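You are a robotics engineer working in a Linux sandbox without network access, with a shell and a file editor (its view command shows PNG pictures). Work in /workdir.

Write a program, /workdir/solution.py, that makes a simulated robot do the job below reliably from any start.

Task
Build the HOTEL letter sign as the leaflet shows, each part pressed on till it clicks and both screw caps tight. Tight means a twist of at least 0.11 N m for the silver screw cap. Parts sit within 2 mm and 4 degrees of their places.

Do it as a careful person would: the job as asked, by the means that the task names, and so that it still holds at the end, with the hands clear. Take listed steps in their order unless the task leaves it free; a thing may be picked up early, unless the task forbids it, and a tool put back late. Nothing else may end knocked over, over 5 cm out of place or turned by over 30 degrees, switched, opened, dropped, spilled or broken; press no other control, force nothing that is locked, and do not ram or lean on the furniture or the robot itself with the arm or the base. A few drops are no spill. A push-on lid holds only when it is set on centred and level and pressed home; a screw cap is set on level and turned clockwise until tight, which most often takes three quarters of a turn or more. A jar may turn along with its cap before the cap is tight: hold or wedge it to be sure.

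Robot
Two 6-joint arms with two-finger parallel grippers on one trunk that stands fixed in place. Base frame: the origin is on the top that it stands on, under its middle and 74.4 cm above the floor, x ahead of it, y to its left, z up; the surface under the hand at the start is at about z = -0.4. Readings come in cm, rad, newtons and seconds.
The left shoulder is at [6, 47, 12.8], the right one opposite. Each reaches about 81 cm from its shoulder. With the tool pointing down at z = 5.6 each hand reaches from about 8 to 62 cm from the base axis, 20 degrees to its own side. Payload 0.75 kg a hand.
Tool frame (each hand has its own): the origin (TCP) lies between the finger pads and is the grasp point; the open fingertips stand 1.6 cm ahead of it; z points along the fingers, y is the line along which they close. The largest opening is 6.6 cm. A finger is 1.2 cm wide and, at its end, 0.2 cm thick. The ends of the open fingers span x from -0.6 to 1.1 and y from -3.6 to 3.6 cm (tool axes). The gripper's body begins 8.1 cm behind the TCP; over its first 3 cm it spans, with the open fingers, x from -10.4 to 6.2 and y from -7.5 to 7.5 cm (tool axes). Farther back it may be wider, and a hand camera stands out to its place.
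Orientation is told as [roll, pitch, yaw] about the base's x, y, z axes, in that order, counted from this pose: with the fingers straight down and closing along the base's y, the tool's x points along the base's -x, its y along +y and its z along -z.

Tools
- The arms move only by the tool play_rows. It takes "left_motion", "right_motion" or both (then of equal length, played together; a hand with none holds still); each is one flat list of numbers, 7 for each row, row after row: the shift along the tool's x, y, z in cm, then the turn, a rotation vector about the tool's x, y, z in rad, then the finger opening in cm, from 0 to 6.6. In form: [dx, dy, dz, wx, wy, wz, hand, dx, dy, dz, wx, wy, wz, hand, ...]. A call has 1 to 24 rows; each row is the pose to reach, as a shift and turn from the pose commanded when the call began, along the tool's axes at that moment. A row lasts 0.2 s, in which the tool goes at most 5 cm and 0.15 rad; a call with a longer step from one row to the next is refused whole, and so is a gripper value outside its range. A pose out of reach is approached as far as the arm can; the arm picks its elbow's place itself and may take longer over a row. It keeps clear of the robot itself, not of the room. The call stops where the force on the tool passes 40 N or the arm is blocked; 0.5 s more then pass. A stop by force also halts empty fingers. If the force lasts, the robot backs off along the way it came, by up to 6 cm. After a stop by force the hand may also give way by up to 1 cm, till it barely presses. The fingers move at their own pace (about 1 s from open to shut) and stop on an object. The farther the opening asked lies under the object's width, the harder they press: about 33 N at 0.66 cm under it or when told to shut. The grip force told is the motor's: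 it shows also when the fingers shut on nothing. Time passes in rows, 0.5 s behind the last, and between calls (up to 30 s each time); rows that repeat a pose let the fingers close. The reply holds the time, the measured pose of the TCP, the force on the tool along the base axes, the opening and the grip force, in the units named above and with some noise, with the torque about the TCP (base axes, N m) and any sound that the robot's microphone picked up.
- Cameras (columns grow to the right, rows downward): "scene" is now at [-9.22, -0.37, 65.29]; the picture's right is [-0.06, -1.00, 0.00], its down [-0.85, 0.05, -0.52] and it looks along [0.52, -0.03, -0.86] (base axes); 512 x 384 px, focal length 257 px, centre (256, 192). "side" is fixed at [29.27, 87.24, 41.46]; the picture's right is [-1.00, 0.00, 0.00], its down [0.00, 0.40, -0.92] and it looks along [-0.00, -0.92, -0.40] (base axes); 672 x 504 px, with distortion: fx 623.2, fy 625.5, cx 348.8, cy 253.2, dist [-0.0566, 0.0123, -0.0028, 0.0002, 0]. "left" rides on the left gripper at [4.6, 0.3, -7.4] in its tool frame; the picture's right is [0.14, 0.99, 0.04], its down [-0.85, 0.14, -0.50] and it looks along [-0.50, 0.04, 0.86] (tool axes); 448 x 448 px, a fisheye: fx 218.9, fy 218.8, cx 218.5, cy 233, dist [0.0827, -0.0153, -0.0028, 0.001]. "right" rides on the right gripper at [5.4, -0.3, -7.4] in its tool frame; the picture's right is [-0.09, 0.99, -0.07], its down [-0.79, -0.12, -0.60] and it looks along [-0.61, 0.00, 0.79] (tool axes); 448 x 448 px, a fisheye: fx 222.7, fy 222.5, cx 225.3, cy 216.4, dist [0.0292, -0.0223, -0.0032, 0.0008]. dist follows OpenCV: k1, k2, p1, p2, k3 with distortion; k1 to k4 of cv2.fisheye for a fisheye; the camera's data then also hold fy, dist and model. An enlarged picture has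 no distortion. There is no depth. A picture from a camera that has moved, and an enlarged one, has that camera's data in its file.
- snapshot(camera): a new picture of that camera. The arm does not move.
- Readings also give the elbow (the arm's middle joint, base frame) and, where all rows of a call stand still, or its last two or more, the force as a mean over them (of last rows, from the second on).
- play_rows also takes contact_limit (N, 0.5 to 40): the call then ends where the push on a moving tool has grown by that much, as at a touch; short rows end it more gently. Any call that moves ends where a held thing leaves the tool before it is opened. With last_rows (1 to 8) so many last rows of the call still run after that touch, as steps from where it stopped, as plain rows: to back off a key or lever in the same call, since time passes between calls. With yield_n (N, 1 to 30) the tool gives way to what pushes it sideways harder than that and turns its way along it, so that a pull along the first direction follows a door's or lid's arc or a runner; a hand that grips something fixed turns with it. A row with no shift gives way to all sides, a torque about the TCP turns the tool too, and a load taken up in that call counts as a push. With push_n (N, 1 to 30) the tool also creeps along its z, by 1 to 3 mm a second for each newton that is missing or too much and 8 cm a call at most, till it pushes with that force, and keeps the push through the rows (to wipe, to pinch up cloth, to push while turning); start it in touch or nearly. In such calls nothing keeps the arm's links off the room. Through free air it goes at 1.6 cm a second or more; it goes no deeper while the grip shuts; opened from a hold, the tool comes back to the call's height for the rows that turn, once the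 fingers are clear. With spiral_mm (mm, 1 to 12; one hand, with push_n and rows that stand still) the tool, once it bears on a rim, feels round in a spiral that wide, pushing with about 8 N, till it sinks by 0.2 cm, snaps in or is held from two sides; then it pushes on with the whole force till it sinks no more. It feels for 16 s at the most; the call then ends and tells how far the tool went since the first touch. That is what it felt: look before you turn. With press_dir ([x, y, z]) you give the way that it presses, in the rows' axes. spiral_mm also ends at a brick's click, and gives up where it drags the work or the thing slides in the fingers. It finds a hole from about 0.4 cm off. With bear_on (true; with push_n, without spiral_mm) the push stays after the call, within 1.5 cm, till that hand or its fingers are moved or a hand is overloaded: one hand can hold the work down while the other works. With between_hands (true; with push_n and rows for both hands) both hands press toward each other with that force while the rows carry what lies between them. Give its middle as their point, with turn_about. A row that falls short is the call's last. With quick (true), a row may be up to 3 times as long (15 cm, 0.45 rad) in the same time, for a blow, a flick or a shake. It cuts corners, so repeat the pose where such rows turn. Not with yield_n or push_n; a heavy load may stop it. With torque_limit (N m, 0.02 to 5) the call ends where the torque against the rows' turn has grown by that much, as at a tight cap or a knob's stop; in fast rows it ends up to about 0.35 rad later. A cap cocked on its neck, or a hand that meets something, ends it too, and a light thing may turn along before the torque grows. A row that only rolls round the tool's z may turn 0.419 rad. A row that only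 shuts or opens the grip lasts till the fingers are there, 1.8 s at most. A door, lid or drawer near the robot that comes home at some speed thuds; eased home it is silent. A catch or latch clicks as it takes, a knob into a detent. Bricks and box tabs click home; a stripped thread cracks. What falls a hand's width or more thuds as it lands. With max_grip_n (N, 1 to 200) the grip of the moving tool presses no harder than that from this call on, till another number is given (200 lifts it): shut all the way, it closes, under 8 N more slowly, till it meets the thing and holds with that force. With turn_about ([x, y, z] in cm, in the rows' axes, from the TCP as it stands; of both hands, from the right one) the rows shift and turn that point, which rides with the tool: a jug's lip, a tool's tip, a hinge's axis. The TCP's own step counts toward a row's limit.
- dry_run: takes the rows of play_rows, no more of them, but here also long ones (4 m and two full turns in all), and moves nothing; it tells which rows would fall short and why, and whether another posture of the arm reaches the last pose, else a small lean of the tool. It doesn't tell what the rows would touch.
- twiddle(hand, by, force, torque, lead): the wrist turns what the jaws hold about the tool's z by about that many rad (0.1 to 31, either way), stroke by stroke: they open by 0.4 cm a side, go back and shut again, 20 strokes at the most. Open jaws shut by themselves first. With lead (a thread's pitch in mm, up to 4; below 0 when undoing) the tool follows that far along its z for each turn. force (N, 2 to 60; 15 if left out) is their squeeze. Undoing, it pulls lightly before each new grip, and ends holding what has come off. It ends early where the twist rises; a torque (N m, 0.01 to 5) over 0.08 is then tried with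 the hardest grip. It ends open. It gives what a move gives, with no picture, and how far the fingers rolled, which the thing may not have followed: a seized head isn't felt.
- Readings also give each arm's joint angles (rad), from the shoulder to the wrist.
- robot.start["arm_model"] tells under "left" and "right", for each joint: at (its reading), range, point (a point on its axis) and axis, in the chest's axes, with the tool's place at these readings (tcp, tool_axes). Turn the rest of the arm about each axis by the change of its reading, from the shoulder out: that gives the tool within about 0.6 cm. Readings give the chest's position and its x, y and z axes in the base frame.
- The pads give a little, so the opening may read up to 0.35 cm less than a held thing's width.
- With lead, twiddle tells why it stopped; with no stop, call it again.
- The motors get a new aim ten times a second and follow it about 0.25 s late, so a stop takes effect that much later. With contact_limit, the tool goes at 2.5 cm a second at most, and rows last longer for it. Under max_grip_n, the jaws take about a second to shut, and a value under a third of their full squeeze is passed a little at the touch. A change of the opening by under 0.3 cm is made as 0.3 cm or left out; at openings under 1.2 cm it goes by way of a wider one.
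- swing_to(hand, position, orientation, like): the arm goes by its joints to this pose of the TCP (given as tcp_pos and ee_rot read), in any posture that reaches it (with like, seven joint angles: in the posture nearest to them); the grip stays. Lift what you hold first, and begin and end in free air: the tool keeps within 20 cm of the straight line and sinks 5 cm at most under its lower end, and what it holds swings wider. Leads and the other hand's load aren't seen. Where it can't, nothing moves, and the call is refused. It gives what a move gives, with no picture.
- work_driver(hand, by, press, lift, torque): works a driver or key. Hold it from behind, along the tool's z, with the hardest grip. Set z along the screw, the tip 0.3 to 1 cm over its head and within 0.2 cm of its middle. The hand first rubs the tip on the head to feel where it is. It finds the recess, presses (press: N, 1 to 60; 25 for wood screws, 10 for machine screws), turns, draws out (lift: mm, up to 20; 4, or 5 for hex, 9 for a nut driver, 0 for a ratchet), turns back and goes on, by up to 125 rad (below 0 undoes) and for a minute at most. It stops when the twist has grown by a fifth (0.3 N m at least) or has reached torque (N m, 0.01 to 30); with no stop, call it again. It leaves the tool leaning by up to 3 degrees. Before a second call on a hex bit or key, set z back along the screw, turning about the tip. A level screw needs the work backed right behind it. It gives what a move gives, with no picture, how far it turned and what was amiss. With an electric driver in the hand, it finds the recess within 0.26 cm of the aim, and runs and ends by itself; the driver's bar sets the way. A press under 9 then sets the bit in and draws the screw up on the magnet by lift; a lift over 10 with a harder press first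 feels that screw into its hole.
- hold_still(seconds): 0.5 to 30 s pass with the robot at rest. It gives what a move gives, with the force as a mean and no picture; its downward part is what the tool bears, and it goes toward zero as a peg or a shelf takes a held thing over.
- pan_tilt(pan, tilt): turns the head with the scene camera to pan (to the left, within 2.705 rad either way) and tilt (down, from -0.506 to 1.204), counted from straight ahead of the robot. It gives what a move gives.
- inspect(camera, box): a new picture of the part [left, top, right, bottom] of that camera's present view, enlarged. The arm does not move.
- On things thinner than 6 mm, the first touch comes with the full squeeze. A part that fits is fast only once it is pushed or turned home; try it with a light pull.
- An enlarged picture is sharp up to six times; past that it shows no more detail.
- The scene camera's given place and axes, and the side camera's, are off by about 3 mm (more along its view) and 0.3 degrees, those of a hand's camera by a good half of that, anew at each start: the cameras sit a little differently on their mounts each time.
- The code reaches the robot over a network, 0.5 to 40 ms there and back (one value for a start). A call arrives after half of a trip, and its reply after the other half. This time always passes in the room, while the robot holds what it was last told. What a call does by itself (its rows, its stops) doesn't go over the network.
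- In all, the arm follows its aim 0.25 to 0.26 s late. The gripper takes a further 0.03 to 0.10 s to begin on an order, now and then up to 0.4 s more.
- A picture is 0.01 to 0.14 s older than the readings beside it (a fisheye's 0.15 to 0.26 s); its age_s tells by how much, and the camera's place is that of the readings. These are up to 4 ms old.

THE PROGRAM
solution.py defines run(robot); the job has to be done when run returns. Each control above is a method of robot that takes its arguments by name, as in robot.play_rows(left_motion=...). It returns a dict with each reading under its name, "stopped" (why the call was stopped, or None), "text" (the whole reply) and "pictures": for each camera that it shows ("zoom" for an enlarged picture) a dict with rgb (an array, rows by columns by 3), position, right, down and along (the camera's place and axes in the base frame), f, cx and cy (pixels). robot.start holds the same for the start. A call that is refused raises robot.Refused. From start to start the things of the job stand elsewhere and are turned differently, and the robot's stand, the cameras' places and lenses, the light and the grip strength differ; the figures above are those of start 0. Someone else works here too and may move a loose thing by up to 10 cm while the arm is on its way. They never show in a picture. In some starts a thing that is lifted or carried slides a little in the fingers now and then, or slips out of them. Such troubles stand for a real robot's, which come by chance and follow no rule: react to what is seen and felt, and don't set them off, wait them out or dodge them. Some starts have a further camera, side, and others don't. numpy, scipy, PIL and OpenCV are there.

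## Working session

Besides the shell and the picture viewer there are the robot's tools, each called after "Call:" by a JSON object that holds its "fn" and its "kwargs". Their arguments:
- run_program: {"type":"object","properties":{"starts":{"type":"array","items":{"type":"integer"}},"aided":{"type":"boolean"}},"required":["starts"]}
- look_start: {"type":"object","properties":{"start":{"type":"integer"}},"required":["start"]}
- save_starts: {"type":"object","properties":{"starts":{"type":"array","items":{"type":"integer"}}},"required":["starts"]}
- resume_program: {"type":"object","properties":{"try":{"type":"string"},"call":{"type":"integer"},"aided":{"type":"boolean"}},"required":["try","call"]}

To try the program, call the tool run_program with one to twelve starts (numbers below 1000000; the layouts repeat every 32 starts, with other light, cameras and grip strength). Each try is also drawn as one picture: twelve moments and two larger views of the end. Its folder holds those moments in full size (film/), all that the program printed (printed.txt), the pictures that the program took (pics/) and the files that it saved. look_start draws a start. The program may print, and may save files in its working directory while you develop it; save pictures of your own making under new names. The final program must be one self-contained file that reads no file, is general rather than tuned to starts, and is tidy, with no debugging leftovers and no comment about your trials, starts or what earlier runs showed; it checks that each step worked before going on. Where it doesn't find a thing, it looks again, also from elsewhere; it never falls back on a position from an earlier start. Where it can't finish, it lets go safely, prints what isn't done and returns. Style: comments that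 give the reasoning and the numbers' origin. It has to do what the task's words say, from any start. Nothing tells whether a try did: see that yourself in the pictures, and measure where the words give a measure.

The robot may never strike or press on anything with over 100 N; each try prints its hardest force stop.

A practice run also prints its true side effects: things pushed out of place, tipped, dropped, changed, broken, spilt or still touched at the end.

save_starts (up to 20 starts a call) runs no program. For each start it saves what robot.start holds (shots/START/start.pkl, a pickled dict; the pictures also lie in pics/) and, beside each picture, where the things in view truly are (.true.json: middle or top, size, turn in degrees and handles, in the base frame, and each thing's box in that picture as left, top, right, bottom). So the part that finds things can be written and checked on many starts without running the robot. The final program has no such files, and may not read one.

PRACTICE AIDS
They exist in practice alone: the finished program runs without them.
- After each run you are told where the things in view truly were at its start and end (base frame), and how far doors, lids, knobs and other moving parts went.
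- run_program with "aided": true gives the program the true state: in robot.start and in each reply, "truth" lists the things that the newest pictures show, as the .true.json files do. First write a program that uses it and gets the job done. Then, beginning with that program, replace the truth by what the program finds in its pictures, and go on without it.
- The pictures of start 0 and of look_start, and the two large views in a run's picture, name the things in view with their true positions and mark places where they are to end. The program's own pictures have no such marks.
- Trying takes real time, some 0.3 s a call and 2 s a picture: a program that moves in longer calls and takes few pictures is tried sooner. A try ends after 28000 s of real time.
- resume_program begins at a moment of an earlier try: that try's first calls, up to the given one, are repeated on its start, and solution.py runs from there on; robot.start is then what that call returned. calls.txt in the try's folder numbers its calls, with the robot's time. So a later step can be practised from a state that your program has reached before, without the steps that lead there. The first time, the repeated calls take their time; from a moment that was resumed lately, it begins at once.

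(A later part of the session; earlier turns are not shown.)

```bash
cd /workdir && ls && wc -l src/*.py x/*.py && cat build.py ed.py
```

```text
build.py
cal.pkl
cal2.pkl
cal3.pkl
crop
dev.py
ed.py
lg
mont.py
o1
o2
pics
plates.pkl
runs
shots
solution.py
src
start0
stats.py
t1.py
t10.py
t11.py
t12.py
t13.py
t14.py
t15.py
t16.py
t2.py
t3.py
t4.py
t5.py
t6.py
t7.py
t8.py
t9.py
v
worlds.pkl
x
   146 src/a_geom.py
   298 src/b_shapes.py
   174 src/c_fit.py
   154 src/d_chain.py
   220 src/e_arm.py
   189 src/f_survey.py
   175 src/g_bench.py
   205 src/h_plan.py
   307 src/i_job.py
    53 x/devworld.py
    16 x/dith.py
    60 x/hooks.py
    56 x/place.py
    33 x/press.py
     7 x/r1.py
     8 x/r2.py
    11 x/slide.py
    32 x/track.py
  2144 total
#!/usr/bin/env python3
"""build.py [letters] [extra.py]: concatenates src/*.py (and a dev extra) into solution.py"""
import sys,glob,os
a=sys.argv[1:]; letters=[x for x in a if not x.endswith('.py')]
fs=[f for f in sorted(glob.glob('/workdir/src/*.py')) if not letters or os.path.basename(f)[0] in letters[0]]+[x for x in a if x.endswith('.py')]
s=''.join(open(f).read() for f in fs); compile(s,'solution.py','exec'); open('/workdir/solution.py','w').write(s); print(len(s.splitlines()),'lines')
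def sub(f,a,b):
    f=[x for x in __import__('glob').glob('/workdir/src/*.py') if x.split('/')[-1][0]==f][0] if len(f)==1 else f
    s=open(f).read(); assert s.count(a)==1,(f,s.count(a),a); open(f,'w').write(s.replace(a,b))
def span(f,a,z,b):
    f=[x for x in __import__('glob').glob('/workdir/src/*.py') if x.split('/')[-1][0]==f][0] if len(f)==1 else f
    s=open(f).read(); assert s.count(a)==1,(f,s.count(a),a); i=s.index(a); j=s.index(z,i+1) if z else len(s); open(f,'w').write(s[:i]+b+s[j:])
```

```bash
cd /workdir && cat src/a_*.py src/b_*.py src/c_*.py
```

```text
import collections
import copy
import functools
import itertools

import cv2
import numpy as np
from scipy.optimize import linear_sum_assignment

UP = np.array([0.0, 0.0, 1.0])


# --------------------------------------------------------------------------
# Poses (4 x 4 matrices; cm and rad throughout)
# --------------------------------------------------------------------------

def norm(v):
    return np.linalg.norm(v, axis=-1)


def unit(v):
    v = np.asarray(v, float)
    return v / np.maximum(norm(v), 1e-9)[..., None]


def ramp(value, zero, one):
    return np.clip((value - zero) / (one - zero), 0, 1)


def pose(shift=(0, 0, 0), turn=(0, 0, 0)):
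    """The pose with that origin and that rotation vector (or matrix)."""
    T = np.eye(4)
    turn = np.asarray(turn, float)
    T[:3, :3] = turn if turn.ndim == 2 else cv2.Rodrigues(turn)[0]
    T[:3, 3] = shift
    return T


def flat(x, y, z, yaw):
    return pose((x, y, z), (0, 0, yaw))


def inv(T):
    return pose(-T[:3, :3].T @ T[:3, 3], T[:3, :3].T)


def apply(T, points):
    if T.ndim == 2:
        return np.asarray(points, float) @ T[:3, :3].T + T[:3, 3]
    return points @ T[:, :3, :3].transpose(0, 2, 1) + T[:, None, :3, 3]


def turn_of(R):
    return cv2.Rodrigues(np.ascontiguousarray(R[:3, :3]))[0].ravel()


def yaw_of(T):
    return np.arctan2(T[1, 0], T[0, 0])


def tilt_of(T):
    return np.arccos(np.clip(T[2, 2], -1, 1))


def gap(A, B):
    """Shift and turn (in the outer frame's axes) that lead from A to B."""
    return np.r_[B[:3, 3] - A[:3, 3], turn_of(B[:3, :3] @ A[:3, :3].T)]


def moved(T, step):
    """The inverse of gap: moved(A, gap(A, B)) is B."""
    return pose(T[:3, 3] + step[:3], pose(turn=step[3:])[:3, :3] @ T[:3, :3])


def raised(T, height):
    return pose((0, 0, height)) @ T


def levelled(T):
    """T turned so that its axis nearest to the vertical is vertical."""
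    k = np.argmax(abs(T[2, :3]))
    axis = np.cross(T[:3, k] * np.sign(T[2, k]), UP)
    return moved(T, np.r_[0, 0, 0, unit(axis) * np.arcsin(norm(axis))])


# --------------------------------------------------------------------------
# Pictures
# --------------------------------------------------------------------------

def edge_field(rgb, blur, least_contrast):
    """Edge directions as doubled-angle vectors, which cancel out in clutter."""
    smooth = cv2.GaussianBlur(rgb, (0, 0), 0.8)
    gx, gy = (cv2.Sobel(smooth, cv2.CV_32F, k, 1 - k, scale=0.125) for k in (1, 0))
    xx, yy, xy = (gx * gx).sum(2), (gy * gy).sum(2), (gx * gy).sum(2)
    floor = (least_contrast * (smooth.mean(2) + 30)) ** 2
    field = np.dstack([yy - xx, -2 * xy]) / (xx + yy + floor)[..., None]
    return cv2.GaussianBlur(field, (0, 0), blur)


class View:
    """A picture with its lens and its camera's pose T."""

    def __init__(self, picture):
        self.rgb = np.asarray(picture["rgb"], np.float32)
        axes = np.array([picture[k] for k in ("right", "down", "along")], float).T
        self.T = pose(picture["position"], turn_of(axes))
        self.f = np.array([picture["f"], picture.get("fy", picture["f"])])
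        # The cameras count from a pixel's corner, OpenCV from its middle.
        self.centre = np.array([picture["cx"], picture["cy"]]) - 0.5
        self.fisheye = picture["dist"] if picture.get("model") == "fisheye" else None
        self.usable = np.ones(self.rgb.shape[:2], np.uint8)

    def _bent(self, angle):
        k, a = self.fisheye, angle * angle
        return angle * (1 + a * (k[0] + a * (k[1] + a * (k[2] + a * k[3]))))

    def project(self, points):
        c = (points - self.T[:3, 3]) @ self.T[:3, :3]
        if self.fisheye is None:
            return c[..., :2] / np.maximum(c[..., 2:], 0.01) * self.f + self.centre
        r = np.maximum(norm(c[..., :2]), 1e-9)
        angle = np.minimum(np.arctan2(r, c[..., 2]), 1.6)
        return c[..., :2] * (self._bent(angle) / r)[..., None] * self.f + self.centre

    def on_level(self, pixels, z):
        """Where the rays of a pinhole picture meet the height z."""
        p = (np.asarray(pixels, float) - self.centre) / self.f
        rays = np.concatenate([p, np.ones_like(p[..., :1])], -1) @ self.T[:3, :3].T
        return self.T[:3, 3] + rays * ((z - self.T[2, 3]) / rays[..., 2])[..., None]

    def sample(self, pixels, image=None):
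        """Colours (or the values of another image) at pixel positions."""
        image = self.rgb if image is None else image
        spots = np.asarray(pixels, np.float32).reshape(-1, 2)
        # cv2.remap takes no side longer than 32767.
        grid = np.resize(spots, (len(spots) // 512 + 1, 512, 2))
        values = cv2.remap(image, grid, None, cv2.INTER_LINEAR)
        values = values.reshape((-1,) + image.shape[2:])[:len(spots)]
        return values.reshape(np.shape(pixels)[:-1] + image.shape[2:])

    def shows(self, pixels):
        return self.sample(pixels, self.usable) > 0

    def field(self):
        return edge_field(self.rgb, 1.5, 0.05) * self.usable[..., None]


# --------------------------------------------------------------------------
# Shapes. The sizes are those of a kit of medium size, measured by fitting
# these outlines to close-up pictures. A kit is larger or smaller as a whole,
# by a factor that the program finds for itself.
# --------------------------------------------------------------------------

SIZE = dict(
    plate_x=23.5, plate_y=6.5, plate_z=1.1,        # half length, half width, thickness
    pitch=7.8, row_y=1.4, groove_y=-4.8,           # letter spacing; letter and bar lines
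    play=0.03, slot_z=0.46, groove_z=0.46,         # the recesses' clearance and depths
    stud_x=21.75, stud_y=-4.6, stud_r=0.27, stud_z=0.86,
    letter_x=2.8, letter_y=4.0,                    # half width, half height
    stem=1.9, beam=1.7, e_beam=2.2,                # stroke widths; end of the E's middle beam
    o_outer=1.6, o_inner=0.35,                     # the O's corner radii
    block_z=2.2, face_z=1.0,
    peg_y=3.05, peg_r=0.3, peg_z=0.5,
    module_x=0.6, module_y=2.0, module_z=1.35,
    led_y=1.15, led_r=0.33, led_z=0.09, chip=0.23,
    bar_x=0.6, bar_y=9.0, bar_z=1.7, module_bevel=0.1, bar_bevel=0.18,
    cap_r=1.1, cap_z=1.5,
    mat_x=38.89, mat_front=-8.83, mat_back=27.02, mat_z=0.85,
    leaflet_x=21.6, leaflet_y=27.4, leaflet_lean=0.52,
)
LETTERS = "HOTEL"
OUTER, INNER, SMOOTH, PRINTED = range(4)           # kinds of edges


def hull(bottom, top):
    """The six planes of the solid between two rectangles (x0, x1, y0, y1, z)."""
    a, b = np.array(bottom, float), np.array(top, float)
    lean = (b[:4] - a[:4]) / (b[4] - a[4])
    normals = unit([(-1, 0, lean[0]), (1, 0, -lean[1]), (0, -1, lean[2]), (0, 1, -lean[3]),
                    (0, 0, -1), (0, 0, 1)])
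    through = [a[[0, 2, 4]], a[[1, 3, 4]]] * 2 + [a[[0, 2, 4]], b[[0, 2, 4]]]
    return np.c_[normals, -(normals * through).sum(1)]


def rectangle(x, y, hx, hy):
    return [(x - hx, y - hy), (x + hx, y - hy), (x + hx, y + hy), (x - hx, y + hy)]


def circle(x, y, r, n=16):
    return [(x + r * np.cos(a), y + r * np.sin(a)) for a in np.arange(n) * 2 * np.pi / n]


def rounded(hx, hy, r, n):
    return [(x + r * np.cos(a), y + r * np.sin(a))
            for k, (x, y) in enumerate(rectangle(0, 0, hx - r, hy - r))
            for a in (k + 2 + np.linspace(0, 1, n)) * np.pi / 2]


class Shape:
    """Points along a thing's edges (for pictures) and the solids that fill it."""

    def __init__(self, step, bevel=0.0):
        self.step, self.bevel = step, bevel
        self.rows, self.hulls, self.corners = [], [], []

    def edge(self, a, b, normals, spans, kind):
        """An edge between two faces, given by their normals and their extent from it."""
        a, b = np.array(a, float), np.array(b, float)
        n = max(1, round(norm(b - a) / self.step))
        for u in (np.arange(n) + 0.5) / n:
            self.rows.append(np.r_[a + u * (b - a), (b - a) / n, np.ravel(normals),
                                   np.ravel(spans), kind])

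    def wall(self, outline, z0, z1, foot=OUTER):
        """An upright wall; the material lies to the left of the outline."""
        p = np.c_[outline, np.zeros(len(outline))]
        along = np.roll(p, -1, 0) - p
        out = unit(np.cross(along, UP))
        height = UP * (z1 - z0)
        for i, a in enumerate(p + UP * z0):
            b = a + along[i]
            self.edge(a + height, b + height, (UP, out[i]), (-out[i], -height), OUTER)
            if foot == OUTER:
                self.edge(a, b, (-UP, out[i]), (-out[i], height), OUTER)
            elif foot == INNER:
                self.edge(a, b, (UP, out[i]), (out[i], height), INNER)
            normals = (out[i - 1], out[i])
            if np.cross(*normals)[2] > 0:
                if np.dot(*normals) > 0.5:
                    self.edge(a, a + height, normals, unit((-along[i - 1], along[i])), SMOOTH)
                else:
                    self.edge(a, a + height, normals, (-along[i - 1], along[i]), OUTER)

    def mark(self, outline, z):
        p = np.c_[outline, np.full(len(outline), z)]
        for a, b in zip(p, np.roll(p, -1, 0)):
            out = unit(np.cross(b - a, UP))
            self.edge(a, b, (UP, UP), (-out, out), PRINTED)

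    def box(self, x0, x1, y0, y1, z0, z1):
        self.hulls.append(hull((x0, x1, y0, y1, z0), (x0, x1, y0, y1, z1)))
        self.corners += itertools.product((x0, x1), (y0, y1), (z0, z1))
        return self

    def done(self, scale=1.0):
        rows = np.reshape(self.rows, (-1, 19))
        self.points, self.tangents = rows[:, :3] * scale, rows[:, 3:6] * scale
        self.normals = rows[:, 6:12].reshape(-1, 2, 3)
        self.spans = rows[:, 12:18].reshape(-1, 2, 3) * scale
        self.kinds = rows[:, 18]
        self.hulls = np.reshape(self.hulls, (-1, 6, 4)) * [1, 1, 1, scale]
        self.corners = np.array(self.corners) * scale
        self.radius = norm(self.corners).max()
        self.half = abs(self.points).max(0, initial=0)
        # Points well inside: from any side, a picture shows the thing's colour there.
        tries = np.random.default_rng(0).uniform(-1, 1, (600, 3)) * self.half
        self.core = tries[self.distance(tries) < -0.3][:30]
        return self

    def distance(self, points):
        """A lower bound of the points' distance from the solid, negative inside."""
        return (self._along_normals(points) + self.hulls[..., 3]).max(-1).min(-1)

    def _along_normals(self, vectors):
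        return np.tensordot(vectors, self.hulls[..., :3], (-1, -1))

    def entry(self, starts, rays):
        """After which share of its length each ray enters the solid; 1 if it doesn't."""
        rate = self._along_normals(rays) + 1e-12
        crossing = -(self._along_normals(starts) + self.hulls[..., 3]) / rate
        enter = np.where(rate < 0, crossing, 0).max(-1)
        leave = np.where(rate > 0, crossing, 1).min(-1)
        return np.where(enter < leave, enter, 1).min(-1)


def letter_strokes(letter):
    """A letter's outlines, the rectangles that cover it, and its pegs' places."""
    x, y, stem, beam = (SIZE[k] for k in ("letter_x", "letter_y", "stem", "beam"))
    a, b, c, t, e = x - stem, y - beam, beam / 2, stem / 2, SIZE["e_beam"]
    px, py = x - t, SIZE["peg_y"]
    left, right, top, bottom = (-x, -a, -y, y), (a, x, -y, y), (-x, x, b, y), (-x, x, -y, -b)
    if letter == "H":
        return ([[(-x, -y), (-a, -y), (-a, -c), (a, -c), (a, -y), (x, -y), (x, y), (a, y),
                  (a, c), (-a, c), (-a, y), (-x, y)]],
                [left, right, (-x, x, -c, c)], [(-px, py), (px, -py)])
    if letter == "O":
        cut = SIZE["o_outer"] / 2
        return ([rounded(x, y, SIZE["o_outer"], 7), rounded(a, b, SIZE["o_inner"], 3)[::-1]],
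                [(-x, -a, cut - y, y - cut), (a, x, cut - y, y - cut),
                 (cut - x, x - cut, b, y), (cut - x, x - cut, -y, -b)], [(0, y - c), (0, c - y)])
    if letter == "T":
        return ([[(-t, -y), (t, -y), (t, b), (x, b), (x, y), (-x, y), (-x, b), (-t, b)]],
                [(-t, t, -y, y), top], [(0, py), (0, -py)])
    if letter == "E":
        return ([[(-x, -y), (x, -y), (x, -b), (-a, -b), (-a, -c), (e, -c), (e, c), (-a, c),
                  (-a, b), (x, b), (x, y), (-x, y)]],
                [left, top, bottom, (-x, e, -c, c)], [(-px, py), (-px, -py)])
    return ([[(-x, -y), (x, -y), (x, -b), (-a, -b), (-a, y), (-x, y)]],
            [left, bottom], [(-px, py), (px, c - y)])


def letter_shape(letter, kind):
    shape, z = Shape(0.2), SIZE[kind + "_z"] / 2
    outlines, strokes, pegs = letter_strokes(letter)
    for outline in outlines:
        shape.wall(outline, -z, z)
    for stroke in strokes:
        shape.box(*stroke, -z, z)
    r = SIZE["peg_r"]
    for x, y in pegs if kind == "block" else ():
        shape.box(x - r, x + r, y - r, y + r, z, z + SIZE["peg_z"])
    return shape


def brick_shape(kind):
    x, y, z = SIZE[kind + "_x"], SIZE[kind + "_y"], SIZE[kind + "_z"] / 2
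    shape = Shape(0.12 if kind == "module" else 0.2, SIZE[kind + "_bevel"])
    shape.wall(rectangle(0, 0, x, y), -z, z)
    shape.box(-x, x, -y, y, -z, z)
    if kind == "module":
        shape.mark(rectangle(0, 0, SIZE["chip"], SIZE["chip"]), z)
        for side in (-1, 1):
            shape.mark(circle(0, side * SIZE["led_y"], SIZE["led_r"]), z + SIZE["led_z"] / 2)
    return shape


def cap_shape():
    shape, r, z = Shape(0.12), SIZE["cap_r"], SIZE["cap_z"] / 2
    shape.wall(circle(0, 0, r, 48), -z, z)
    for a in np.radians((15, 35, 55, 75)):
        shape.box(-r * np.cos(a), r * np.cos(a), -r * np.sin(a), r * np.sin(a), -z, z)
    return shape


def slot_x(i):
    """A module sits under its letter's left stem, or under the T's only one."""
    stem = 0 if LETTERS[i] == "T" else SIZE["stem"] / 2 - SIZE["letter_x"]
    return (i - 2) * SIZE["pitch"] + stem


def plate_shape():
    """The plate: origin in the middle of its top, x as one reads, y up the letters."""
    s, shape = SIZE, Shape(0.2)
    x, y, z = s["plate_x"], s["plate_y"], s["plate_z"]
    shape.wall(rectangle(0, 0, x, y), -z, 0)
    slots = [rectangle(slot_x(i), s["row_y"], s["module_x"] + s["play"], s["module_y"] + s["play"])
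             for i in range(5)]
    groove = [rectangle(0, s["groove_y"], s["bar_y"] + s["play"], s["bar_x"] + s["play"])]
    y0 = -y
    for recesses, depth in ((groove, s["groove_z"]), (slots, s["slot_z"])):
        x0, low, high = -x, recesses[0][0][1], recesses[0][2][1]
        shape.box(-x, x, y0, low, -z, 0)
        for recess in recesses:
            shape.wall(recess[::-1], -depth, 0, foot=INNER)
            shape.box(x0, recess[0][0], low, high, -z, 0)
            x0 = recess[1][0]
        shape.box(x0, x, low, high, -z, 0)
        y0 = high
    shape.box(-x, x, y0, y, -z, 0)
    for side in (-1, 1):
        x, y, r = side * s["stud_x"], s["stud_y"], s["stud_r"]
        shape.wall(circle(x, y, r, 12), 0, s["stud_z"])
        shape.box(x - r * 0.7, x + r * 0.7, y - r * 0.7, y + r * 0.7, 0, s["stud_z"])
    return shape


def mat_shape():
    """The wooden mat with the plate's four corner stops, in the plate's frame."""
    s, shape = SIZE, Shape(0.3)
    x, front, back, top = s["mat_x"], s["mat_front"], s["mat_back"], -s["plate_z"]
    shape.wall([(-x, front), (x, front), (x, back), (-x, back)], top - s["mat_z"], top)
    shape.box(-x, x, front, back, top - s["mat_z"], top)
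    for x, y in rectangle(0, 0, s["plate_x"] - 0.6, s["plate_y"] - 0.6):
        shape.box(x - 1.7, x + 1.7, y - 1.7, y + 1.7, top, -0.3)
    return shape


def kit_shapes(scale):
    shapes = {("plate", ""): plate_shape(), ("mat", ""): mat_shape(), ("cap", ""): cap_shape(),
              ("module", ""): brick_shape("module"), ("bar", ""): brick_shape("bar")}
    for kind, letter in itertools.product(("block", "face"), LETTERS):
        shapes[kind, letter] = letter_shape(letter, kind)
    return {key: shape.done(scale) for key, shape in shapes.items()}


class Body:
    """A shape at a pose."""

    def __init__(self, shape, T, kind="", letter=""):
        self.shape, self.T, self.kind, self.letter = shape, T, kind, letter
        # For a module's four long faces, from the top on: LEDs seen (1) or none (-1).
        self.leds = np.zeros(4)

    def at(self, T):
        twin = copy.copy(self)
        twin.T = T
        return twin

    def points(self):
        return apply(self.T, self.shape.points)

    def distance(self, points):
        return self.shape.distance(apply(inv(self.T), points))

    def entry(self, starts, rays):
        return self.shape.entry(apply(inv(self.T), starts), rays @ self.T[:3, :3])


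class Relief:
    """The height of the bench and of what stands on it, on a grid."""

    CELL, CORNER, CELLS = 0.125, np.array([-10, -70]), np.array([680, 1120])

    def __init__(self, heights, bodies):
        self.heights = np.array(np.broadcast_to(heights, self.CELLS), np.float32)
        self.widened = {0: self.heights}
        for body in bodies:
            xs, ys = self._cells(apply(body.T, body.shape.corners))
            for x in range(xs.min(), xs.max() + 1, 20):
                patch = np.s_[x:min(x + 20, xs.max() + 1), ys.min():ys.max() + 1]
                tops = 40 - 50 * body.entry(self.points(40, patch), -50 * UP)
                self.heights[patch] = np.maximum(self.heights[patch], tops)

    @classmethod
    def points(cls, z, patch=np.s_[:680, :1120]):
        x, y = np.mgrid[patch] * cls.CELL + cls.CORNER[:, None, None]
        return np.dstack([x, y, np.full_like(x, z)])

    def _cells(self, points):
        return tuple(np.clip(((points[..., k] - self.CORNER[k]) / self.CELL + 0.5).astype(int),
                             0, self.CELLS[k] - 1) for k in (0, 1))

    def under(self, points, margin=0):
        """The greatest height within the margin of each point."""
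        if margin not in self.widened:
            n = round(margin / self.CELL)
            disc = np.uint8(np.hypot(*np.mgrid[-n:n + 1, -n:n + 1]) < n + 0.3)
            self.widened[margin] = cv2.dilate(self.heights, disc)
        return self.widened[margin][self._cells(points)]

    def headroom(self, points, margin=0):
        """How far a set of points (or each of many sets) stays above it all."""
        return (points[..., 2] - self.under(points, margin)).min(-1)


# --------------------------------------------------------------------------
# Fitting shapes to the edges in pictures
# --------------------------------------------------------------------------

def hidden(eye, points, bodies):
    """Which points have one of the bodies between them and the eye."""
    out = np.zeros(len(points), bool)
    # The rays end 0.5 mm early, so that a face doesn't hide its own edge.
    ways = unit(points - eye)
    rays = points - eye - 0.05 * ways
    for body in bodies:
        near = np.flatnonzero(norm(np.cross(ways, body.T[:3, 3] - eye)) < body.shape.radius)
        if len(near):
            out[near] |= body.entry(eye, rays[near]) < 1
    return out


def visible_edges(view, bodies, others=(), spacing=3.0):
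    """Points and tangents of the bodies' edges that the view can show."""
    eye, points, tangents = view.T[:3, 3], [], []
    for body in bodies:
        shape, R = body.shape, body.T[:3, :3]
        p, t, normals = body.points(), shape.tangents @ R.T, shape.normals @ R.T
        sight = unit(eye - p)
        front = np.einsum("nfi,ni->nf", normals, sight) > 0
        outline, crease = front[:, 0] != front[:, 1], front.all(1)
        keep = np.select([shape.kinds == OUTER, shape.kinds == SMOOTH],
                         [outline | crease, outline], crease)
        pixels = view.project(p)
        along = view.project(p + t) - pixels
        # Thin the points to the spacing (golden-ratio steps spread them evenly).
        keep &= np.arange(len(p)) * 0.618034 % 1 < norm(along) / spacing
        keep &= view.shows(pixels)
        # The two edges of a face that looks 1 to 3 px wide blur into one
        # between them, so neither is used.
        across = (view.project(p[:, None] + 0.1 * shape.spans @ R.T) - pixels[:, None]) * 10
        width = abs(np.einsum("nfi,ni->nf", across, unit(along)[:, ::-1] * [1, -1]))
        keep &= ~(front & (width > 1) & (width < 3)).any(1) | (shape.kinds >= SMOOTH)
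        keep[keep] = ~hidden(eye, p[keep], list(bodies) + list(others))
        if shape.bevel:
            corner = normals.sum(1) * (shape.kinds == OUTER)[:, None]
            side = unit(np.cross(t, sight))
            side *= np.sign((side * corner).sum(1))[:, None]
            p = p + shape.bevel * (np.where(outline[:, None], side, unit(corner)) - corner)
        points.append(p[keep])
        tangents.append(unit(t[keep]))
    return np.vstack(points), np.vstack(tangents)


def in_picture(view, points, tangents):
    pixels = view.project(points)
    return pixels, unit(view.project(points + 0.01 * tangents) - pixels)


def edge_rates(view, T, points, tangents):
    """As in_picture, and how fast each edge moves sideways as T shifts and turns."""
    pixels, along = in_picture(view, points, tangents)
    shifts = (view.project(points[:, None] + 0.01 * np.eye(3)) - pixels[:, None]) * 100
    rate = np.einsum("nki,ni->nk", shifts, along[:, ::-1] * [1, -1])
    return pixels, along, np.c_[rate, np.cross(points - T[:3, 3], rate)]


def nearest_edges(view, pixels, along, reach):
    """For each point, the offset (px) to the likeliest edge across it, and its strength."""
    across = along[:, ::-1] * [1, -1]
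    offsets = np.arange(-reach - 2, reach + 2.1, 0.5)
    spots = (pixels[:, None, None] + offsets[:, None, None] * across[:, None, None]
             + np.array([-1.5, 0, 1.5])[:, None] * along[:, None, None])
    profile = view.sample(spots).mean(2)
    slope = norm(profile[:, 4:] + profile[:, 3:-1] - profile[:, 1:-3] - profile[:, :-4]) / 3
    before, here, after = slope[:, :-2], slope[:, 1:-1], slope[:, 2:]
    place = offsets[3:-3] + 0.25 * (before - after) / np.minimum(before + after - 2 * here, -1e-6)
    # Edges count by their contrast, so that shade doesn't weaken them.
    contrast = here / (profile.mean((1, 2))[:, None] + 30)
    strength = contrast ** 2 / (contrast ** 2 + 0.06 ** 2) * (here >= before) * (here > after)
    best = (strength * contrast ** 0.3 * np.exp(-(place / reach) ** 2)).argmax(1)
    rows = np.arange(len(best))
    return np.clip(place[rows, best], -reach - 1, reach + 1), strength[rows, best]


class Fit:
    """A pose, its standard errors, and the share and number of edge points that agree."""

    def __init__(self, T, information, score, count):
        self.T, self.score, self.count = T, score, count
        self.information = information
        self.error = np.sqrt(np.diag(np.linalg.inv(information + 1e-6 * np.eye(6))))


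def refine(sights, T, prior, stiffness, reaches=(5, 4, 3, 2, 2, 2)):
    """Moves the pose T until its edges lie on those in the pictures.

    sights: (view, points, tangents), the edges given in T's own frame.
    stiffness: the inverse covariance of gap(prior, T).
    """
    for reach in reaches:
        information, pull, agreement = np.zeros((6, 6)), np.zeros(6), [np.zeros(0)]
        for view, points, tangents in sights:
            if not len(points):
                continue
            pixels, along, rate = edge_rates(view, T, apply(T, points), tangents @ T[:3, :3].T)
            offset, strength = nearest_edges(view, pixels, along, reach)
            strength = strength * view.shows(pixels)
            # A point is taken as good to 1 px: neighbours share most of their error.
            weight = strength / (1 + (offset / (0.55 * reach)) ** 2) ** 2
            information += rate.T @ (rate * weight[:, None])
            pull += rate.T @ (weight * offset)
            agreement.append(np.minimum(1, 1.5 * strength) * np.exp(-(offset / 1.3) ** 4))
        step = np.linalg.solve(information + stiffness, pull + stiffness @ gap(T, prior))
        T = moved(T, step)
    agreement = np.concatenate(agreement)
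    return Fit(T, information, agreement.sum() / max(len(agreement), 1), agreement.sum())


def doubled(along):
    x, y = along[..., 0], along[..., 1]
    return np.stack([x * x - y * y, 2 * x * y], -1)


def spread(shift, turn, axes=np.eye(3)):
    """A pose's covariance from standard deviations (one number, or one for each axis)."""
    root = np.kron(np.eye(2), axes[:3, :3]) * np.r_[np.broadcast_to(shift, 3), np.broadcast_to(turn, 3)]
    return root @ root.T


def match(view, T, points, tangents, covariance, tries=4):
    """Like refine, but first combs through all poses that the covariance allows."""
    prior, starts = T, [T]
    some = np.linspace(0, len(points) - 1, min(len(points), 120)).astype(int)
    arms, t = points[some] @ T[:3, :3].T, tangents[some] @ T[:3, :3].T
    if len(some) >= 6:
        # Find the six independent ways to be off, and how many pixels each makes.
        root = np.linalg.cholesky(covariance)
        rate = edge_rates(view, T, arms + T[:3, 3], t)[2] @ root
        _, pixels, ways = np.linalg.svd(rate / np.sqrt(len(some)), full_matrices=False)
        # Cover 2.5 standard deviations either way at about 2 px.
        count = int(min(np.prod(np.maximum(1, 2.5 * pixels)), 12000))
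        if count > 3:
            draws = np.random.default_rng(0).uniform(-2.5, 2.5, (2 * count, 6)) * (pixels > 0.4)
            steps = draws @ ways @ root.T
            scores = np.concatenate([agreements(view, T[:3, 3], arms, t, chunk)
                                     for chunk in np.array_split(steps, count // 500 + 1)])
            for _ in range(tries):
                best = scores.argmax()
                if scores[best] > 0:
                    starts.append(moved(T, steps[best]))
                scores[norm((draws - draws[best]) * pixels) < 2.5] = -1
    stiffness = np.linalg.inv(covariance)
    fits = [refine([(view, points, tangents)], start, prior, stiffness) for start in starts]
    return max(fits, key=lambda f: f.count - gap(prior, f.T) @ stiffness @ gap(prior, f.T) / 2)


def agreements(view, origin, arms, tangents, steps):
    """How well edges lie along the picture's after each of many small steps."""
    turns = steps[:, None, 3:]
    swing = np.cross(turns, arms)
    points = origin + steps[:, None, :3] + arms + swing + np.cross(turns, swing) / 2
    pixels, along = in_picture(view, points, tangents + np.cross(turns, tangents))
    return (view.sample(pixels, view.field) * doubled(along)).sum(2).mean(1)


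def own_edges(view, body, others):
    """A body's visible edges in its own frame."""
    points, tangents = visible_edges(view, [body], others)
    return apply(inv(body.T), points), tangents @ body.T[:3, :3]


def fit_body(view, body, others, covariance):
    """Fits a body's pose; a second pass takes the edges that show from where it then is."""
    T = match(view, body.T, *own_edges(view, body, others), covariance).T
    return refine([(view, *own_edges(view, body.at(T), others))], T, body.T,
                  np.linalg.inv(covariance), (3, 2, 2))
```

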